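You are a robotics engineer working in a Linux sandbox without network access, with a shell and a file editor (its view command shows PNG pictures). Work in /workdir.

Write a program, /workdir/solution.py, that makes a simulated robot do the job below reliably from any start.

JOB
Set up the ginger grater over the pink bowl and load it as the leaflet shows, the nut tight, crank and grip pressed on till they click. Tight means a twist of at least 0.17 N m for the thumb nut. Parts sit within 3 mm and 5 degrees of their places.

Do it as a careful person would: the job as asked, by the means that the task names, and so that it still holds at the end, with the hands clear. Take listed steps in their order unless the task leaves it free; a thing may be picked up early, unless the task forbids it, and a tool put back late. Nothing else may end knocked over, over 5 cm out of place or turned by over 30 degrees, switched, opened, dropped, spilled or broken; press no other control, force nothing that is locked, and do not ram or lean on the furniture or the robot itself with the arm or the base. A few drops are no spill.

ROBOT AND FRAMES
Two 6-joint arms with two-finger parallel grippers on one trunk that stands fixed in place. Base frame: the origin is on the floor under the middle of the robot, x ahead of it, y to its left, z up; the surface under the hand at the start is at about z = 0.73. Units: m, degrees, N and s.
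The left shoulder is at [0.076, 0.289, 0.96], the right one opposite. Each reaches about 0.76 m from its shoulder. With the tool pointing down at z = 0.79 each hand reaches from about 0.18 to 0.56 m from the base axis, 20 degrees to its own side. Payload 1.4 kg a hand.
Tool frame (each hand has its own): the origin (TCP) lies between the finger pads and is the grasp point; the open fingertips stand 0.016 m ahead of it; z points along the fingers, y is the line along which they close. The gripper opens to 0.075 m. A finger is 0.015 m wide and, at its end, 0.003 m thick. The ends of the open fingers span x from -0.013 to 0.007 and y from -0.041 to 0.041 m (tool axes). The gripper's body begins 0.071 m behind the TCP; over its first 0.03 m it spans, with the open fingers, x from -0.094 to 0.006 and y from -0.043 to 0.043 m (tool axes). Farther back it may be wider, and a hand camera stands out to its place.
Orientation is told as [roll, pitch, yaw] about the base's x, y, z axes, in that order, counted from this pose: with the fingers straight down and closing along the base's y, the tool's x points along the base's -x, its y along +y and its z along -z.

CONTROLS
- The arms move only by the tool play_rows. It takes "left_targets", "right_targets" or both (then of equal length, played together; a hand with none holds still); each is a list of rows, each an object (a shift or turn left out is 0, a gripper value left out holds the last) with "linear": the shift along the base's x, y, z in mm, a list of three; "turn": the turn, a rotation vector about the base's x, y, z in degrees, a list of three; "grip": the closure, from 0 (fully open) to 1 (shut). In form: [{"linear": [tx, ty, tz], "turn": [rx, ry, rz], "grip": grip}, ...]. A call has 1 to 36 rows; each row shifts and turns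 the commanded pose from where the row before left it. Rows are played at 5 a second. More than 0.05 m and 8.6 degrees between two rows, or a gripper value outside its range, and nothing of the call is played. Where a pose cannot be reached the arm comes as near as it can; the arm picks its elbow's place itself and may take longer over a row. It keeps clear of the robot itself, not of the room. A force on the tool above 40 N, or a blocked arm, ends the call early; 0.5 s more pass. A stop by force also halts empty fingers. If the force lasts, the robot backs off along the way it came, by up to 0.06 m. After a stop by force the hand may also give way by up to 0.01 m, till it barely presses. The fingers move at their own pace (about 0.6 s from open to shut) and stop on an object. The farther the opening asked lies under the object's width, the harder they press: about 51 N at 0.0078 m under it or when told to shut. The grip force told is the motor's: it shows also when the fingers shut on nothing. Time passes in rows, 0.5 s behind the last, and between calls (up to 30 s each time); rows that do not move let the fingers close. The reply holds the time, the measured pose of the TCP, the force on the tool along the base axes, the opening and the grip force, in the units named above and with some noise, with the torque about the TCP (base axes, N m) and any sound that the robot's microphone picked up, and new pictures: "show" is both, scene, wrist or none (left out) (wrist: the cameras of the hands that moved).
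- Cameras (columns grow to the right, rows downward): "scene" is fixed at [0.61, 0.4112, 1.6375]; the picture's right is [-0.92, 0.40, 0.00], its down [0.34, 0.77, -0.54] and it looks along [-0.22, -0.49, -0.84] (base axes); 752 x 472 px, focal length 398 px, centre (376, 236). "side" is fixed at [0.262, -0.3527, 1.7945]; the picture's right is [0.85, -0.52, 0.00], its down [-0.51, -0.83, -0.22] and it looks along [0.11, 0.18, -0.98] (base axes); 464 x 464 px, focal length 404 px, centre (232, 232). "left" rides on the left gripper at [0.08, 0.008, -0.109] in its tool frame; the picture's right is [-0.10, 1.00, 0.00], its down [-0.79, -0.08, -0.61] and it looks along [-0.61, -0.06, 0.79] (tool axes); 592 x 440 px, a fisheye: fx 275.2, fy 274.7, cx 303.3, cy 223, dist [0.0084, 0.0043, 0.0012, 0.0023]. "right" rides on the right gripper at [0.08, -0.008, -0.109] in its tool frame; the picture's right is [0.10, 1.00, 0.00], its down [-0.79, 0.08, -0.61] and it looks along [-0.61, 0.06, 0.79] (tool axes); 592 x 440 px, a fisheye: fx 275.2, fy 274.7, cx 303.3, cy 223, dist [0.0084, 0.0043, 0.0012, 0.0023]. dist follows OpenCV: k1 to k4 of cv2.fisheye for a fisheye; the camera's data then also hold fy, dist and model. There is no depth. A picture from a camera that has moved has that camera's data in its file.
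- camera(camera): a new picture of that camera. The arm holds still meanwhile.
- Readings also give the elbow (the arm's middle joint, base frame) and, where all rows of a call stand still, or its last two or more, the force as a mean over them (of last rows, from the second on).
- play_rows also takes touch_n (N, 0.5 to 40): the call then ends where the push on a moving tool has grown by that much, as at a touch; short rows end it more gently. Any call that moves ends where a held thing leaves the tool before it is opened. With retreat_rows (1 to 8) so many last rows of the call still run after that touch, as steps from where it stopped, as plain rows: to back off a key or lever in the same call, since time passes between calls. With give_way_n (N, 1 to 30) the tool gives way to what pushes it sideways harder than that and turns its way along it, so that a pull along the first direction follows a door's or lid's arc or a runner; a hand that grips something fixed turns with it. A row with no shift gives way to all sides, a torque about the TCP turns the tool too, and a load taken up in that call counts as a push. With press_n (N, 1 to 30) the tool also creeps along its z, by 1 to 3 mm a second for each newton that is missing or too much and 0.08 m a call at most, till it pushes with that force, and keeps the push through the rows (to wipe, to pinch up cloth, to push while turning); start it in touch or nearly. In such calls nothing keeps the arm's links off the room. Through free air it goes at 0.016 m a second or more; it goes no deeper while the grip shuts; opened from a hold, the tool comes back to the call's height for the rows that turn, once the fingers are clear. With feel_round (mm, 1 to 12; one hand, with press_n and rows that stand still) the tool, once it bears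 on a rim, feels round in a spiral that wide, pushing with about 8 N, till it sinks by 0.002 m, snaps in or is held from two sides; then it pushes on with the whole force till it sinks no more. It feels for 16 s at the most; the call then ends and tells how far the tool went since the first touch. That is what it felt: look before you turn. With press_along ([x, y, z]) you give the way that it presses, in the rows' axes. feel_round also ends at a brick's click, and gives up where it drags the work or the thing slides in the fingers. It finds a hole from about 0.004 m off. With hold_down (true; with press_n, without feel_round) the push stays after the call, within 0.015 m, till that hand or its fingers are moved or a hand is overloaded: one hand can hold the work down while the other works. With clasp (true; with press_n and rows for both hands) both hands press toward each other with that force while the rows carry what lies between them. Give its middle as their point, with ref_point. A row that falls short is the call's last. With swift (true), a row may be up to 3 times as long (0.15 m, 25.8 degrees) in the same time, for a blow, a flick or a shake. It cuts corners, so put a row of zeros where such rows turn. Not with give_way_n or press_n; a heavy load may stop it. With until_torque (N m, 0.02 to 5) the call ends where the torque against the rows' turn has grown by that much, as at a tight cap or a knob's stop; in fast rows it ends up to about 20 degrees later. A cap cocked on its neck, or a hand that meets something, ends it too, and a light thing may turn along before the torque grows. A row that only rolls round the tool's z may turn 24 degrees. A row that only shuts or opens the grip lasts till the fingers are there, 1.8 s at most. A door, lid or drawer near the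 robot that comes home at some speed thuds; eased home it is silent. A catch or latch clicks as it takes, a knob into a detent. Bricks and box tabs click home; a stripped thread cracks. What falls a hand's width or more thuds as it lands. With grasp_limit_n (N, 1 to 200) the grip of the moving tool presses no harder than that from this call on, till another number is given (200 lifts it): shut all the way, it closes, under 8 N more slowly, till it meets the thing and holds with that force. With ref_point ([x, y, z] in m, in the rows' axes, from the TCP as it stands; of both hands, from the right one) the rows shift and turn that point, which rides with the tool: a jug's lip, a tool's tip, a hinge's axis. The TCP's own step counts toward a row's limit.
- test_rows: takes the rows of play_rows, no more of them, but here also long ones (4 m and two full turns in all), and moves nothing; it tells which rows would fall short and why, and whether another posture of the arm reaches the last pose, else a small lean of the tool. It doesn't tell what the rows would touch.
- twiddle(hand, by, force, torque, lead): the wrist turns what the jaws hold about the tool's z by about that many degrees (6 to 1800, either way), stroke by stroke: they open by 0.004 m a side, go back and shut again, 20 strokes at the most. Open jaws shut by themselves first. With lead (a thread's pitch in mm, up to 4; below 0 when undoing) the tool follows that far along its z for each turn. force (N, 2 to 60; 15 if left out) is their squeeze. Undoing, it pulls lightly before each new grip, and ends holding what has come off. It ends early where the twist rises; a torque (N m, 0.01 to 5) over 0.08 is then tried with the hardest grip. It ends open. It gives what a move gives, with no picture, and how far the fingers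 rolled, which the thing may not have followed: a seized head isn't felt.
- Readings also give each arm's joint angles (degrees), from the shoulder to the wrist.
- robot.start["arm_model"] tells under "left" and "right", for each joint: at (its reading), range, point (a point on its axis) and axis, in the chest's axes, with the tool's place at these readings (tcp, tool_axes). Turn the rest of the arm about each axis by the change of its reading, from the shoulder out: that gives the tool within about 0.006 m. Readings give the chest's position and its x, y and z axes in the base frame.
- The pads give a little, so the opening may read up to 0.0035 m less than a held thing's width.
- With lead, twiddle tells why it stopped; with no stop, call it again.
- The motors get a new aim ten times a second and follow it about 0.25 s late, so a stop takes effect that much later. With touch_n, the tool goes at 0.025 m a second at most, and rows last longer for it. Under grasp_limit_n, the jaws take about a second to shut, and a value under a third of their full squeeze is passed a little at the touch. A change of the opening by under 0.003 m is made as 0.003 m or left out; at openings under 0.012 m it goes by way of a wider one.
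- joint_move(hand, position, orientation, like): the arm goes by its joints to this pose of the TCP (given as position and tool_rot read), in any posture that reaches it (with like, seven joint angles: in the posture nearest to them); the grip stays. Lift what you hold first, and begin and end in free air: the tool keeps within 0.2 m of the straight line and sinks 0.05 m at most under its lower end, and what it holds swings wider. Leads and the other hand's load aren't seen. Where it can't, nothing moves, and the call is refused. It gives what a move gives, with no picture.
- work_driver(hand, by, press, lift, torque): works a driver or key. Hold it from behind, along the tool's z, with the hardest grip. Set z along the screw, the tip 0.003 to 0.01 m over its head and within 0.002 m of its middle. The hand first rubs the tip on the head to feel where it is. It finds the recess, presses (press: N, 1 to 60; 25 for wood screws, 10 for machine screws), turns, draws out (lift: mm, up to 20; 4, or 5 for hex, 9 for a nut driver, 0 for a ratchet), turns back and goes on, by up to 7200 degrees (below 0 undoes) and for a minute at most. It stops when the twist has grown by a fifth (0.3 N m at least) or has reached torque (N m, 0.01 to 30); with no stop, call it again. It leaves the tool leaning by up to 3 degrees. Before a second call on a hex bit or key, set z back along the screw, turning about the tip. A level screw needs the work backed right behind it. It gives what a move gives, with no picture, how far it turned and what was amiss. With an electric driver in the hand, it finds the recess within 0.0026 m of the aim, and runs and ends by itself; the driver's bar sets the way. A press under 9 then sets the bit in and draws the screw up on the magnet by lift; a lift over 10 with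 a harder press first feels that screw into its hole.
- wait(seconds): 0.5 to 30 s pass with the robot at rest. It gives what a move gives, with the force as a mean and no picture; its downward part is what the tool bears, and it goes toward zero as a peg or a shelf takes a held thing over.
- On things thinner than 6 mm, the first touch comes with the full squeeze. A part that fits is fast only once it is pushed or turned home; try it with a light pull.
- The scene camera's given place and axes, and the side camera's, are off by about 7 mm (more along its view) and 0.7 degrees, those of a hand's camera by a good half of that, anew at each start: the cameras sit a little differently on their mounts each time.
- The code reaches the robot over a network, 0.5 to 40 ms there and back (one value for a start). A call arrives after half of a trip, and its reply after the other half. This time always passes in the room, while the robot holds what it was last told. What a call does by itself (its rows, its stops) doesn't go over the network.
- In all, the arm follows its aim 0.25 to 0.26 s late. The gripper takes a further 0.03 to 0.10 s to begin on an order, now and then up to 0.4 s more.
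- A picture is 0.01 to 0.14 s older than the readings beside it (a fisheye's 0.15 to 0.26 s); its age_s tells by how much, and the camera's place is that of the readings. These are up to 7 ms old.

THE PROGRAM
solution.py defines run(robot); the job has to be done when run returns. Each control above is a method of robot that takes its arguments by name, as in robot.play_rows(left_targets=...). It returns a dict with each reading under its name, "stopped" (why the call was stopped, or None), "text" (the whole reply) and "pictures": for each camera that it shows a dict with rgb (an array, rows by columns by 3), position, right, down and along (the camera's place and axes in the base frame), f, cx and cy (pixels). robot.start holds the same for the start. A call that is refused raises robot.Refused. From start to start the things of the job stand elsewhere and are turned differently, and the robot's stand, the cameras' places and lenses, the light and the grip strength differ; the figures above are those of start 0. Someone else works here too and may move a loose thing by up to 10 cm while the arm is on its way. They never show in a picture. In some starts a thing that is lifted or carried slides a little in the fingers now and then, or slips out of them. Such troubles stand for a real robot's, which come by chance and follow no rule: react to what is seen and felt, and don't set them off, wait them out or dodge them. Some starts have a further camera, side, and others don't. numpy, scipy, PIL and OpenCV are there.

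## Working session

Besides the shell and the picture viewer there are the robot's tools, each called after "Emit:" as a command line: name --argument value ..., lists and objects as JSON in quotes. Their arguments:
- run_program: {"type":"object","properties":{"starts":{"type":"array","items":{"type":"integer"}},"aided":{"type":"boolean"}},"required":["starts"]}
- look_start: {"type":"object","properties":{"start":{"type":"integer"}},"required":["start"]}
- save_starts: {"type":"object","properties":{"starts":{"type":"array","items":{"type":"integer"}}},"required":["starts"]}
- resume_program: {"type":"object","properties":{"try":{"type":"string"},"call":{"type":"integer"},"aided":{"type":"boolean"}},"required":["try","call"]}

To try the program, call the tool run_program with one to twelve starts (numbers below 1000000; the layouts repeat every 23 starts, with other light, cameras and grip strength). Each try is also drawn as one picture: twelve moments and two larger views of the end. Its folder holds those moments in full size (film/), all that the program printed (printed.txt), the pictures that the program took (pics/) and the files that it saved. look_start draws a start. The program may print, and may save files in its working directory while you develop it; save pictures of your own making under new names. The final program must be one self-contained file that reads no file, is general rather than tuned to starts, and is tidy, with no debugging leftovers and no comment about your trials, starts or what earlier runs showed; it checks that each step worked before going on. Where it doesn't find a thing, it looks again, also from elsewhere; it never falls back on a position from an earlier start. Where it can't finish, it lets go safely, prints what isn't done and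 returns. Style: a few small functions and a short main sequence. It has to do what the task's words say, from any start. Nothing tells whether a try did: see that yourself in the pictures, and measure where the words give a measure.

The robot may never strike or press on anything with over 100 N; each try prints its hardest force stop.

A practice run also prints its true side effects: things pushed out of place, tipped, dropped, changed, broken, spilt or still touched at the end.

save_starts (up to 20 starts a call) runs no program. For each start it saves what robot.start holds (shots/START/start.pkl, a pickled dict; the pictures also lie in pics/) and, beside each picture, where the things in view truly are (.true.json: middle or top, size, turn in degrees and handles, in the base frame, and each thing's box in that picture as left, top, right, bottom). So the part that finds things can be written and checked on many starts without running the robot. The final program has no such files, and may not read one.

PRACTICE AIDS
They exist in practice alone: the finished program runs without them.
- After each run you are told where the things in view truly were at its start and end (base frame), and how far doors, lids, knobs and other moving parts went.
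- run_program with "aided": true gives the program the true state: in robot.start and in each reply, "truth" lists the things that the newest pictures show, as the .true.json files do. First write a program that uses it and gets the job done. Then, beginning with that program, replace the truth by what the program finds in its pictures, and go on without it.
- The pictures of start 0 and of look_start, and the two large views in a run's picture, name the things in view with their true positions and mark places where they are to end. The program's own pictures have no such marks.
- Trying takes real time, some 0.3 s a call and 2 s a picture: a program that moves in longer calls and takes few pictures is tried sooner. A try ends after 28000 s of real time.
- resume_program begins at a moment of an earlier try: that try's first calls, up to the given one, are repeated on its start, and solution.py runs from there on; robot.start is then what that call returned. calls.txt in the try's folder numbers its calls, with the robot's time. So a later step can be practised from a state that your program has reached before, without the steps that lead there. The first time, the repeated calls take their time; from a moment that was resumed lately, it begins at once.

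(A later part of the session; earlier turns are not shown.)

```bash
cd /workdir && ls -la . src dev old runs | head -120 && wc -l src/* dev/*.py
```

```text
.:
total 48
drwxr-xr-x 10 agent agent 4096 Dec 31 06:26 .
drwxr-xr-x 22 root  root  4096 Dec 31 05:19 ..
drwxr-xr-x  2 agent agent 4096 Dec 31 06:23 dev
drwxr-xr-x  4 agent agent 4096 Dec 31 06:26 old
drwxr-xr-x  2 agent agent 4096 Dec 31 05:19 pics
drwxr-xr-x 20 agent agent 4096 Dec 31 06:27 runs
drwxr-xr-x 42 agent agent 4096 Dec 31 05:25 shots
-rw-r--r--  1 agent agent 5611 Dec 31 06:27 solution.py
drwxr-xr-x  2 agent agent 4096 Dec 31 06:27 src
drwxr-xr-x  3 agent agent 4096 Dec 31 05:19 start0
drwxr-xr-x  2 agent agent 4096 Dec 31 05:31 v

dev:
total 84
drwxr-xr-x  2 agent agent 4096 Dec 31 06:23 .
drwxr-xr-x 10 agent agent 4096 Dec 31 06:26 ..
-rw-r--r--  1 agent agent  850 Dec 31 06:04 d_base.py
-rw-r--r--  1 agent agent 1740 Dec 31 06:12 d_fing.py
-rw-r--r--  1 agent agent 1907 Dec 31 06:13 d_fing2.py
-rw-r--r--  1 agent agent 1968 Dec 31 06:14 d_fing3.py
-rw-r--r--  1 agent agent  847 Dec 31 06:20 d_hous.py
-rw-r--r--  1 agent agent 2103 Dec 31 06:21 d_more.py
-rw-r--r--  1 agent agent 4039 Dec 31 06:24 d_more2.py
-rw-r--r--  1 agent agent 4875 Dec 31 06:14 dims.py
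-rw-r--r--  1 agent agent 1414 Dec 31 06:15 e_arm.py
-rw-r--r--  1 agent agent 2369 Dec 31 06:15 e_arm2.py
-rw-r--r--  1 agent agent 1959 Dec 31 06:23 gather.py
-rw-r--r--  1 agent agent  685 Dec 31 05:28 kin_test.py
-rw-r--r--  1 agent agent 1588 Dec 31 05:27 layouts.py
-rw-r--r--  1 agent agent 6059 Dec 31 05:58 lib0.py
-rw-r--r--  1 agent agent 1451 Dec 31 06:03 load.py
-rw-r--r--  1 agent agent  731 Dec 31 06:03 t1.py
-rw-r--r--  1 agent agent 1339 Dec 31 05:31 vw.py

old:
total 16
drwxr-xr-x  4 agent agent 4096 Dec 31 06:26 .
drwxr-xr-x 10 agent agent 4096 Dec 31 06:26 ..
drwxr-xr-x  2 agent agent 4096 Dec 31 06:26 dev1
drwxr-xr-x  2 agent agent 4096 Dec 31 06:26 src1

runs:
total 80
drwxr-xr-x 20 agent agent 4096 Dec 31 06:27 .
drwxr-xr-x 10 agent agent 4096 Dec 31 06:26 ..
drwxr-xr-x  4 agent agent 4096 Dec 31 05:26 003_start4
drwxr-xr-x  4 agent agent 4096 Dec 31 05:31 004_start14
drwxr-xr-x  4 agent agent 4096 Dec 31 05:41 005_start6
drwxr-xr-x  4 agent agent 4096 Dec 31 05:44 006_start14
drwxr-xr-x  4 agent agent 4096 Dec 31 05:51 007_start29
drwxr-xr-x  4 agent agent 4096 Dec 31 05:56 008_start14
drwxr-xr-x  4 agent agent 4096 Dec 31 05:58 009_start1
drwxr-xr-x  4 agent agent 4096 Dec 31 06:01 010_start0
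drwxr-xr-x  4 agent agent 4096 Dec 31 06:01 010_start12
drwxr-xr-x  4 agent agent 4096 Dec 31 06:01 010_start15
drwxr-xr-x  4 agent agent 4096 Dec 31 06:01 010_start3
drwxr-xr-x  4 agent agent 4096 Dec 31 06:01 010_start8
drwxr-xr-x  4 agent agent 4096 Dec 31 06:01 010_start9
drwxr-xr-x  4 agent agent 4096 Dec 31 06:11 011_start6
drwxr-xr-x  4 agent agent 4096 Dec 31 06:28 012_start0
drwxr-xr-x  4 agent agent 4096 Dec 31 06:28 012_start1
drwxr-xr-x  4 agent agent 4096 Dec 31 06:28 012_start3
drwxr-xr-x  4 agent agent 4096 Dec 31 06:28 012_start4

src:
total 32
drwxr-xr-x  2 agent agent 4096 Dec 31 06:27 .
drwxr-xr-x 10 agent agent 4096 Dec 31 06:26 ..
-rw-r--r--  1 agent agent 2265 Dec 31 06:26 10_geometry.py
-rw-r--r--  1 agent agent 2293 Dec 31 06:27 15_kinematics.py
-rw-r--r--  1 agent agent 6076 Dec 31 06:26 20_shapes.py
-rw-r--r--  1 agent agent 8005 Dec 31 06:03 40_vision.py
   84 src/10_geometry.py
   43 src/15_kinematics.py
  116 src/20_shapes.py
  135 src/40_vision.py
   15 dev/d_base.py
   26 dev/d_fing.py
   26 dev/d_fing2.py
   30 dev/d_fing3.py
    9 dev/d_hous.py
   19 dev/d_more.py
   44 dev/d_more2.py
   72 dev/dims.py
   23 dev/e_arm.py
   35 dev/e_arm2.py
   31 dev/gather.py
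   15 dev/kin_test.py
   26 dev/layouts.py
  110 dev/lib0.py
   25 dev/load.py
   11 dev/t1.py
   23 dev/vw.py
  918 total
```

```bash
cd /workdir && cat src/10_geometry.py src/15_kinematics.py src/20_shapes.py src/40_vision.py
```

```text
"""Assembles the ginger grater. Lengths are in mm, angles in degrees, poses are 4 x 4 matrices."""
import itertools
import math

import cv2
import numpy as np
from scipy.spatial import ConvexHull

TABLE = 730.0
EYE = np.eye(4)


class Setback(Exception):
    """A step did not work out."""


# ---------------------------------------------------------------- poses

def shift(x=0.0, y=0.0, z=0.0):
    pose = np.zeros(np.broadcast(x, y, z).shape + (4, 4)) + EYE
    pose[..., 0, 3], pose[..., 1, 3], pose[..., 2, 3] = x, y, z
    return pose


def turn(axis, angle):
    i, j = {"x": (1, 2), "y": (2, 0), "z": (0, 1)}[axis]
    pose = np.zeros(np.shape(angle) + (4, 4)) + EYE
    pose[..., i, i] = pose[..., j, j] = np.cos(np.radians(angle))
    pose[..., j, i] = np.sin(np.radians(angle))
    pose[..., i, j] = -pose[..., j, i]
    return pose


inv = np.linalg.inv


def at(pose, points):
    origin = pose[:3, 3] if pose.ndim == 2 else pose[..., None, :3, 3]
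    return np.asarray(points, float) @ pose[..., :3, :3].swapaxes(-1, -2) + origin


def from_step(step):
    """The pose for a step: a shift and a rotation vector, six numbers in all."""
    pose = shift(*step[:3])
    pose[:3, :3] = cv2.Rodrigues(np.radians(np.asarray(step[3:], float)))[0]
    return pose


def to_step(pose):
    return np.r_[pose[:3, 3], np.degrees(cv2.Rodrigues(pose[:3, :3])[0].ravel())]


def carry(pose):
    """The matrix that turns a small step in the pose's own axes into the same step in the outer axes."""
    matrix = np.kron(np.eye(2), pose[:3, :3])
    matrix[:3, 3:] = np.radians(np.cross(pose[:3, 3], pose[:3, :3].T).T)
    return matrix


def on_table(x, y, yaw=0.0):
    return shift(x, y, TABLE) @ turn("z", yaw)


def yaw_of(pose):
    return np.degrees(np.arctan2(pose[..., 1, 0], pose[..., 0, 0]))


def wrap(angle, period=360):
    return (angle + period / 2) % period - period / 2


def norm(vectors):
    return np.sqrt((np.asarray(vectors) ** 2).sum(-1))


def unit(vectors):
    return np.asarray(vectors) / (norm(vectors)[..., None] + 1e-12)


def spread(*deviations):
    """A covariance from six standard deviations, or from one for shifts and one for turns."""
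    return np.diag(np.square(np.repeat(deviations, 6 // len(deviations)).astype(float)))


# ---------------------------------------------------------------- the arms' geometry

SHOULDER = {"left": np.array([60.0, 300, 960]), "right": np.array([60.0, -300, 960])}
LOWEST, HIGHEST = np.array([-110, -60, 24, -86, -84, -116]), np.array([110, 114, 165, 86, 84, 116])
STIFFNESS = np.radians([86, 86, 86, 10.8, 10.8, 10.8]) * 1000


def links(side, joints):
    """The frames of the six links and of the tool."""
    a = np.moveaxis(joints, -1, 0)
    steps = [shift(*SHOULDER[side]) @ turn("z", a[0]), shift(20) @ turn("y", a[1]), shift(z=264) @ turn("y", a[2] - 90),
             shift(245, 0, 60) @ turn("y", a[3]), shift(74) @ turn("z", a[4]), turn("x", a[5]),
             turn("y", 90) @ shift(44, 0, 166.3)]
    return list(itertools.accumulate(steps, np.matmul))


def joints_for(side, tool):
    """The joint angles for tool poses, whatever their limits; the elbow comes out straight where the arm is too short."""
    wrist = tool[..., :3, 3] - tool[..., :3, :3] @ (44, 0, 166.3) - SHOULDER[side]
    heading = np.arctan2(wrist[..., 1], wrist[..., 0])
    ahead = np.cos(heading) * tool[..., 0, 2] + np.sin(heading) * tool[..., 1, 2]
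    aside = np.cos(heading)[..., None] * tool[..., 1, :3] - np.sin(heading)[..., None] * tool[..., 0, :3]
    pitch = np.arctan2(-tool[..., 2, 2], ahead)
    out, up = norm(wrist[..., :2]) - 20 - 74 * np.cos(pitch), wrist[..., 2] + 74 * np.sin(pitch)
    upper, fore = 264, math.hypot(245, 60)
    bend = np.arccos(np.clip((out ** 2 + up ** 2 - upper ** 2 - fore ** 2) / (2 * upper * fore), -1, 1))
    lean = np.arctan2(out, up) - np.arctan2(fore * np.sin(bend), upper + fore * np.cos(bend))
    elbow = bend + math.atan2(60, 245)
    return np.degrees(np.stack([heading, lean, elbow, pitch - lean - elbow + np.pi / 2,
                                np.arcsin(np.clip(aside[..., 2], -1, 1)), np.arctan2(aside[..., 0], aside[..., 1])], -1))


def slack(joints):
    """How far the joints are from their nearest limit."""
    return np.minimum(joints - LOWEST, HIGHEST - joints).min(-1)


def joint_slopes(side, joints):
    """The tool's step, in its own axes, for a degree of each joint."""
    *frames, tool = links(side, joints)
    return np.array([carry(inv(tool) @ frame)[:, axis] for frame, axis in zip(frames, (5, 4, 4, 4, 5, 3))]).T


# ---------------------------------------------------------------- solids

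class Solid:
    """A convex piece. Its lines are rows of point, direction, radius, taper, side and length:
    creases have no radius, the others are the flanks of round stretches."""

    def __init__(self, corners, lines):
        self.corners, self.lines = np.asarray(corners, float), np.vstack(lines)
        self.planes = np.unique(ConvexHull(self.corners).equations.round(5), axis=0).astype(np.float32)

    def span(self, origin, rays, grow):
        """Where each ray enters and leaves the piece."""
        rate = self.planes[:, :3] @ rays.T + np.float32(1e-9)
        reach = (grow - self.planes[:, :3] @ origin - self.planes[:, 3]).astype(np.float32)[:, None] / rate
        return np.where(rate < 0, reach, 0).max(0), np.where(rate > 0, reach, 1e9).min(0)

    def gap(self, points):
        return (self.planes[:, :3] @ points.T.astype(np.float32) + self.planes[:, 3:]).max(0)


def rod(a, b, ra=0.0, rb=None):
    a, b, rb = np.array(a, float), np.array(b, float), ra if rb is None else rb
    length = norm(b - a)
    count = int(np.clip(length / 1.5, 2, 40))
    rows = [[*(a + (b - a) * s), *unit(b - a), ra + (rb - ra) * s, (rb - ra) / length, side, length / count]
            for s in (np.arange(count) + 1) / (count + 1) for side in ((1, -1) if ra or rb else (1,))]
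    return np.array(rows)


def circle(frame, radius, count):
    angles = np.arange(count) * 2 * np.pi / count
    return at(frame, np.c_[np.cos(angles), np.sin(angles), 0 * angles] * radius)


def ring(frame, radius, tube=0.0):
    count = int(np.clip(radius * 4, 16, 100))
    points = circle(frame, radius, count)
    ways = unit(np.cross(frame[:3, 2], points - frame[:3, 3]))
    return np.vstack([np.c_[points, ways, np.tile([tube, 0, side, 2 * np.pi * radius / count], (count, 1))]
                      for side in ((1, -1) if tube else (1,))])


def box(x, y, z, fillet=0.0):
    corners = np.array(list(itertools.product(x, y, z)), float)
    inward = np.sign(corners.mean(0) - corners) * fillet
    core = corners + inward
    lines = [rod(core[i], core[i | bit], fillet) for i in range(8) for bit in (1, 2, 4) if not i & bit]
    return Solid(np.vstack([core - inward * axis for axis in np.eye(3)]), lines)


def wedge(low, high):
    """The piece between two level rectangles, each given as x range, y range and height."""
    corners = np.array([(x, y, z) for xs, ys, z in (low, high) for x in xs for y in ys], float)
    return Solid(corners, [rod(corners[i], corners[i | bit]) for i in range(8) for bit in (1, 2, 4) if not i & bit])


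def slab(x, y, z, corner):
    """A plate with round corners."""
    middles = [(x[0] + corner, y[0] + corner), (x[1] - corner, y[0] + corner),
               (x[1] - corner, y[1] - corner), (x[0] + corner, y[1] - corner)]
    lines = [rod((*m, z[0]), (*m, z[1]), corner) for m in middles]
    for i, out in enumerate(np.array([(0, -1), (1, 0), (0, 1), (-1, 0)]) * corner):
        lines += [rod((*(middles[i] + out), h), (*(middles[(i + 1) % 4] + out), h)) for h in z]
    return Solid(np.vstack([circle(shift(*m, h), corner, 12) for m in middles for h in z]), lines)


def lathe(profile, frame=EYE, creases=None):
    """A turned piece, from pairs of height and radius along the frame's z."""
    lines = [rod(at(frame, (0, 0, h0)), at(frame, (0, 0, h1)), r0, r1)
             for (h0, r0), (h1, r1) in zip(profile, profile[1:])]
    lines += [ring(frame @ shift(z=h), r) for i, (h, r) in enumerate(profile) if creases is None or i in creases]
    return Solid(np.vstack([circle(frame @ shift(z=h), r, 24) for h, r in profile]), lines)


class Shape:
    """Convex pieces less convex cuts, with the lines that a picture can show of them."""

    def __init__(self, solids, cuts=(), marks=()):
        self.solids, self.cuts = solids, cuts
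        self.corners = np.vstack([s.corners for s in solids])
        self.middle, self.half = (self.corners.max(0) + self.corners.min(0)) / 2, np.ptp(self.corners, axis=0) / 2
        lines = np.vstack([s.lines for s in solids] + [c.lines[c.lines[:, 6] == 0] for c in cuts])
        across = 0.9 * unit(np.cross(lines[:, 3:6], (0.31, 0.57, 0.76)))
        around = [math.cos(a) * across + math.sin(a) * np.cross(lines[:, 3:6], across) for a in np.arange(24) * np.pi / 12]
        filled = np.mean([self.gap(lines[:, :3] + step) < 0 for step in around], axis=0)
        self.lines = np.vstack([lines[(lines[:, 6] > 0) | (abs(abs(filled - 0.5) - 0.25) < 0.18)], *marks])

    def gap(self, points):
        """About how far the points lie outside."""
        return np.max([np.min([s.gap(points) for s in self.solids], 0)] + [-c.gap(points) for c in self.cuts], 0)

    def hides(self, origin, points):
        """Whether the shape stands between the origin and each point."""
        rays = (points - origin).astype(np.float32)
        gaps = [c.span(origin, rays, 0.5) for c in self.cuts]
        hidden = np.zeros(len(points), bool)
        for solid in self.solids:
            enter, leave = solid.span(origin, rays, -0.25)
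            for near, far in gaps * min(len(gaps), 3):
                enter = np.where((near <= enter) & (enter < far), far, enter)
            hidden |= enter < np.minimum(leave, 1)
        return hidden

    def outline(self, origin):
        """Points, directions and lengths of the lines as seen from the origin, hidden ones included."""
        point, way, (radius, taper, side, length) = self.lines[:, :3], self.lines[:, 3:6], self.lines[:, 6:].T
        along = ((origin - point) * way).sum(1)
        toward = origin - point - along[:, None] * way
        facing = (radius + taper * along) / (norm(toward) + 1e-9)
        toward, seen = unit(toward), abs(facing) < 0.98
        out = facing[:, None] * toward + (side * np.sqrt(np.maximum(1 - facing ** 2, 0)))[:, None] * np.cross(way, toward)
        point = point + radius[:, None] * out
        seen &= (abs(point - self.middle) < self.half + 1).all(1)
        return point[seen], (way + taper[:, None] * out)[seen], length[seen]


# ---------------------------------------------------------------- fitting shapes to pictures

class View:
    """One picture with its lens. The pose of the camera is set by whoever took it."""

    def __init__(self, picture):
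        self.rgb = picture["rgb"]
        self.pose = shift(*np.array(picture["position"]) * 1000)
        self.pose[:3, :3] = np.array([picture["right"], picture["down"], picture["along"]]).T
        self.focal = np.array([picture["f"], picture.get("fy", picture["f"])])
        self.centre = np.array([picture["cx"], picture["cy"]]) - 0.5
        self.bend = np.r_[picture["dist"][::-1], 1] if picture.get("model") == "fisheye" else None
        self.size = np.array(self.rgb.shape[1::-1])
        self.blockers = []
        mix = np.array([[0.5, 0.6, 0.4], [1.3, -1.3, 0], [0.7, 0.7, -1.4]], np.float32)
        self.tones = cv2.transform(self.rgb.astype(np.float32), mix)
        self.grain = float(np.median(norm(self.tones - cv2.blur(self.tones, (3, 3)))[:200, 150:450]))

    def project(self, points):
        """Pixels of points that are given in the camera's frame."""
        if self.bend is None:
            return points[..., :2] / np.maximum(points[..., 2:], 1e-6) * self.focal + self.centre
        off = norm(points[..., :2]) + 1e-9
        angle = np.minimum(np.arctan2(off, points[..., 2]), 1.6)
        return points[..., :2] * (angle * np.polyval(self.bend, angle ** 2) / off)[..., None] * self.focal + self.centre

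    def rays(self, pixels):
        flat = (np.asarray(pixels, float) - self.centre) / self.focal
        if self.bend is None:
            return unit(np.concatenate([flat, np.ones_like(flat[..., :1])], -1))
        angle = bent = norm(flat)
        for _ in range(4):
            angle = bent / np.polyval(self.bend, angle ** 2)
        return np.concatenate([unit(flat) * np.sin(angle)[..., None], np.cos(angle)[..., None]], -1)

    def shows(self, pixels, margin=4):
        inside = ((pixels > margin) & (pixels < self.size - 1 - margin)).all(-1)
        return inside if self.bend is None else inside & (norm(pixels - self.centre) < 305 - margin)


def sample(image, pixels):
    pixels = pixels.astype(np.float32)
    return cv2.remap(image, pixels[..., 0], pixels[..., 1], cv2.INTER_LINEAR, borderMode=cv2.BORDER_REPLICATE)


def visible_lines(view, group, pose, blockers=()):
    """Points, pixels, normals and weights of the lines of a group of (shape, place) at a pose in the camera's frame."""
    eye = inv(pose)[:3, 3]
    found = [(place, *shape.outline(at(inv(place), eye))) for shape, place in group]
    points = np.vstack([at(place, p) for place, p, _, _ in found])
    ways = np.vstack([w @ place[:3, :3].T for place, _, w, _ in found])
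    pixels = view.project(at(pose, points))
    tangents = (view.project(at(pose, points + 0.1 * ways)) - pixels) * 10
    weights = np.minimum(norm(tangents) * np.concatenate([f[3] for f in found]) / 4, 1)
    keep = np.flatnonzero(view.shows(pixels) & (weights > 0.08))
    for shape, place in [(s, pose @ p) for s, p in group] + view.blockers + list(blockers):
        keep = keep[~shape.hides(inv(place)[:3, 3], at(inv(place) @ pose, points[keep]))]
    return points[keep], pixels[keep], unit(tangents[keep])[:, ::-1] * (1, -1), weights[keep]


def crowded(pixels, normals):
    """Which line samples have another line so close beside them that the two blur into one."""
    apart = (pixels[None] - pixels[:, None]).astype(np.float32)
    across = abs(apart[..., 0] * normals[:, None, 0] + apart[..., 1] * normals[:, None, 1])
    along = abs(apart[..., 0] * normals[:, None, 1] - apart[..., 1] * normals[:, None, 0])
    return ((across > 0.7) & (across < 2.6) & (along < 2.5) & (abs(normals @ normals.T) > 0.9)).any(1)


def edges_across(view, pixels, normals, reach):
    """Offsets and strengths of the edges that cross each normal."""
    steps = np.arange(-reach - 2.5, reach + 2.6, 0.5)
    spots = pixels[:, None] + steps[:, None] * normals[:, None]
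    aside = (normals[:, ::-1] * (1, -1))[:, None]
    profile = sum(sample(view.tones, spots + s * aside) for s in (-1.5, -0.5, 0.5, 1.5)) / 4
    slope = norm(cv2.filter2D(profile, -1, np.array([[-0.12, -0.35, -0.35, 0, 0.35, 0.35, 0.12]], np.float32)))[:, 3:-3]
    before, peak, after = slope[:, :-2], slope[:, 1:-1], slope[:, 2:]
    offsets = steps[4:-4] + 0.25 * np.clip((after - before) / np.maximum(2 * peak - before - after, 1e-6), -1, 1)
    return offsets, np.where((peak >= before) & (peak > after), np.maximum(peak - 0.5 * view.grain - 1, 0), 0)


def slide(view, pixels, normals, weights, reach):
    """The shift in the picture that lays most of the lines on edges of their own direction, and how well."""
    stride = 1 + len(pixels) // 250
    pixels, normals, weights = pixels[::stride], normals[::stride], weights[::stride]
    if not hasattr(view, "edge_ways"):
        smooth = cv2.GaussianBlur(view.tones, (0, 0), 1.2)
        dx, dy = cv2.Sobel(smooth, -1, 1, 0) / 8, cv2.Sobel(smooth, -1, 0, 1) / 8
        power = (dx * dx + dy * dy).sum(-1)
        soft = np.sqrt(power) * (np.sqrt(power) + 3 + 0.3 * view.grain) + 1e-6
        view.edge_ways = cv2.GaussianBlur(np.dstack([(dx * dx - dy * dy).sum(-1), 2 * (dx * dy).sum(-1)]) / soft[..., None], (0, 0), 1)
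    steps = np.arange(-reach, reach + 0.1, 2.0)
    moves = np.array(list(itertools.product(steps, steps)))
    doubled = np.c_[normals[:, 0] ** 2 - normals[:, 1] ** 2, 2 * normals[:, 0] * normals[:, 1]] * weights[:, None]
    scores = sample(view.edge_ways, moves[:, None] + pixels).reshape(len(moves), -1) @ doubled.ravel() / weights.sum()
    best = np.argmax(scores * (1 - 0.1 * (norm(moves) / reach) ** 2))
    return moves[best], scores[best]


class Fit:
    """A pose in the camera's frame, what the picture tells of it (in the body's axes), and the share of lines found."""

    def __init__(self, pose, information=np.zeros((6, 6)), score=0.0, support=0.0):
        self.pose, self.information, self.score, self.support = pose, information, score, support


def fit(view, group, guess, spread, search=0, blockers=(), reaches=(5, 3, 2)):
    """Lays the group's lines on the picture's edges. The spread tells how far off the guess may be, in its own axes."""
    pose, result = guess, Fit(guess)
    prior = np.diag(1 / np.square(spread)) if np.ndim(spread) == 1 else np.linalg.inv(spread)
    for reach in ((search,) if search else ()) + tuple(reaches):
        points, pixels, normals, weights = visible_lines(view, group, pose, blockers)
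        if weights.sum() < 5:
            return Fit(guess)
        if search:
            old, new = view.rays([pixels.mean(0), pixels.mean(0) + slide(view, pixels, normals, weights, search)[0]])
            pose, search = shift(*(new - old) * norm(at(pose, points.mean(0)))) @ pose, 0
            continue
        weights = weights * np.where(crowded(pixels, normals), 0.2, 1)
        offsets, strengths = edges_across(view, pixels, normals, reach)
        slopes = np.stack([((view.project(at(pose @ from_step(d), points)) - pixels) * normals).sum(1) * 100
                           for d in np.eye(6) / 100], 1)
        drift, step, rows = to_step(inv(guess) @ pose), np.zeros(6), np.arange(len(points))
        for width in np.geomspace(reach * 0.7, max(reach * 0.2, 0.5), 6):
            misses = offsets - (slopes @ step)[:, None]
            best = np.argmax(np.sqrt(strengths) / (1 + (misses / (2 * width)) ** 2), 1)
            clear = strengths[rows, best] / (strengths[rows, best] + view.grain + 3)
            agree = 1 / (1 + (misses[rows, best] / width) ** 2) ** 2
            weighted = slopes.T * weights * clear * agree / width ** 2 / 2
            step = np.linalg.solve(weighted @ slopes + prior, weighted @ offsets[rows, best] - prior @ drift)
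        pose = pose @ from_step(step)
        found = weights @ (np.minimum(2 * clear, 1) * (abs(misses[rows, best]) < 0.9))
        result = Fit(pose, weighted @ slopes, found / weights.sum(), found)
    return result
```

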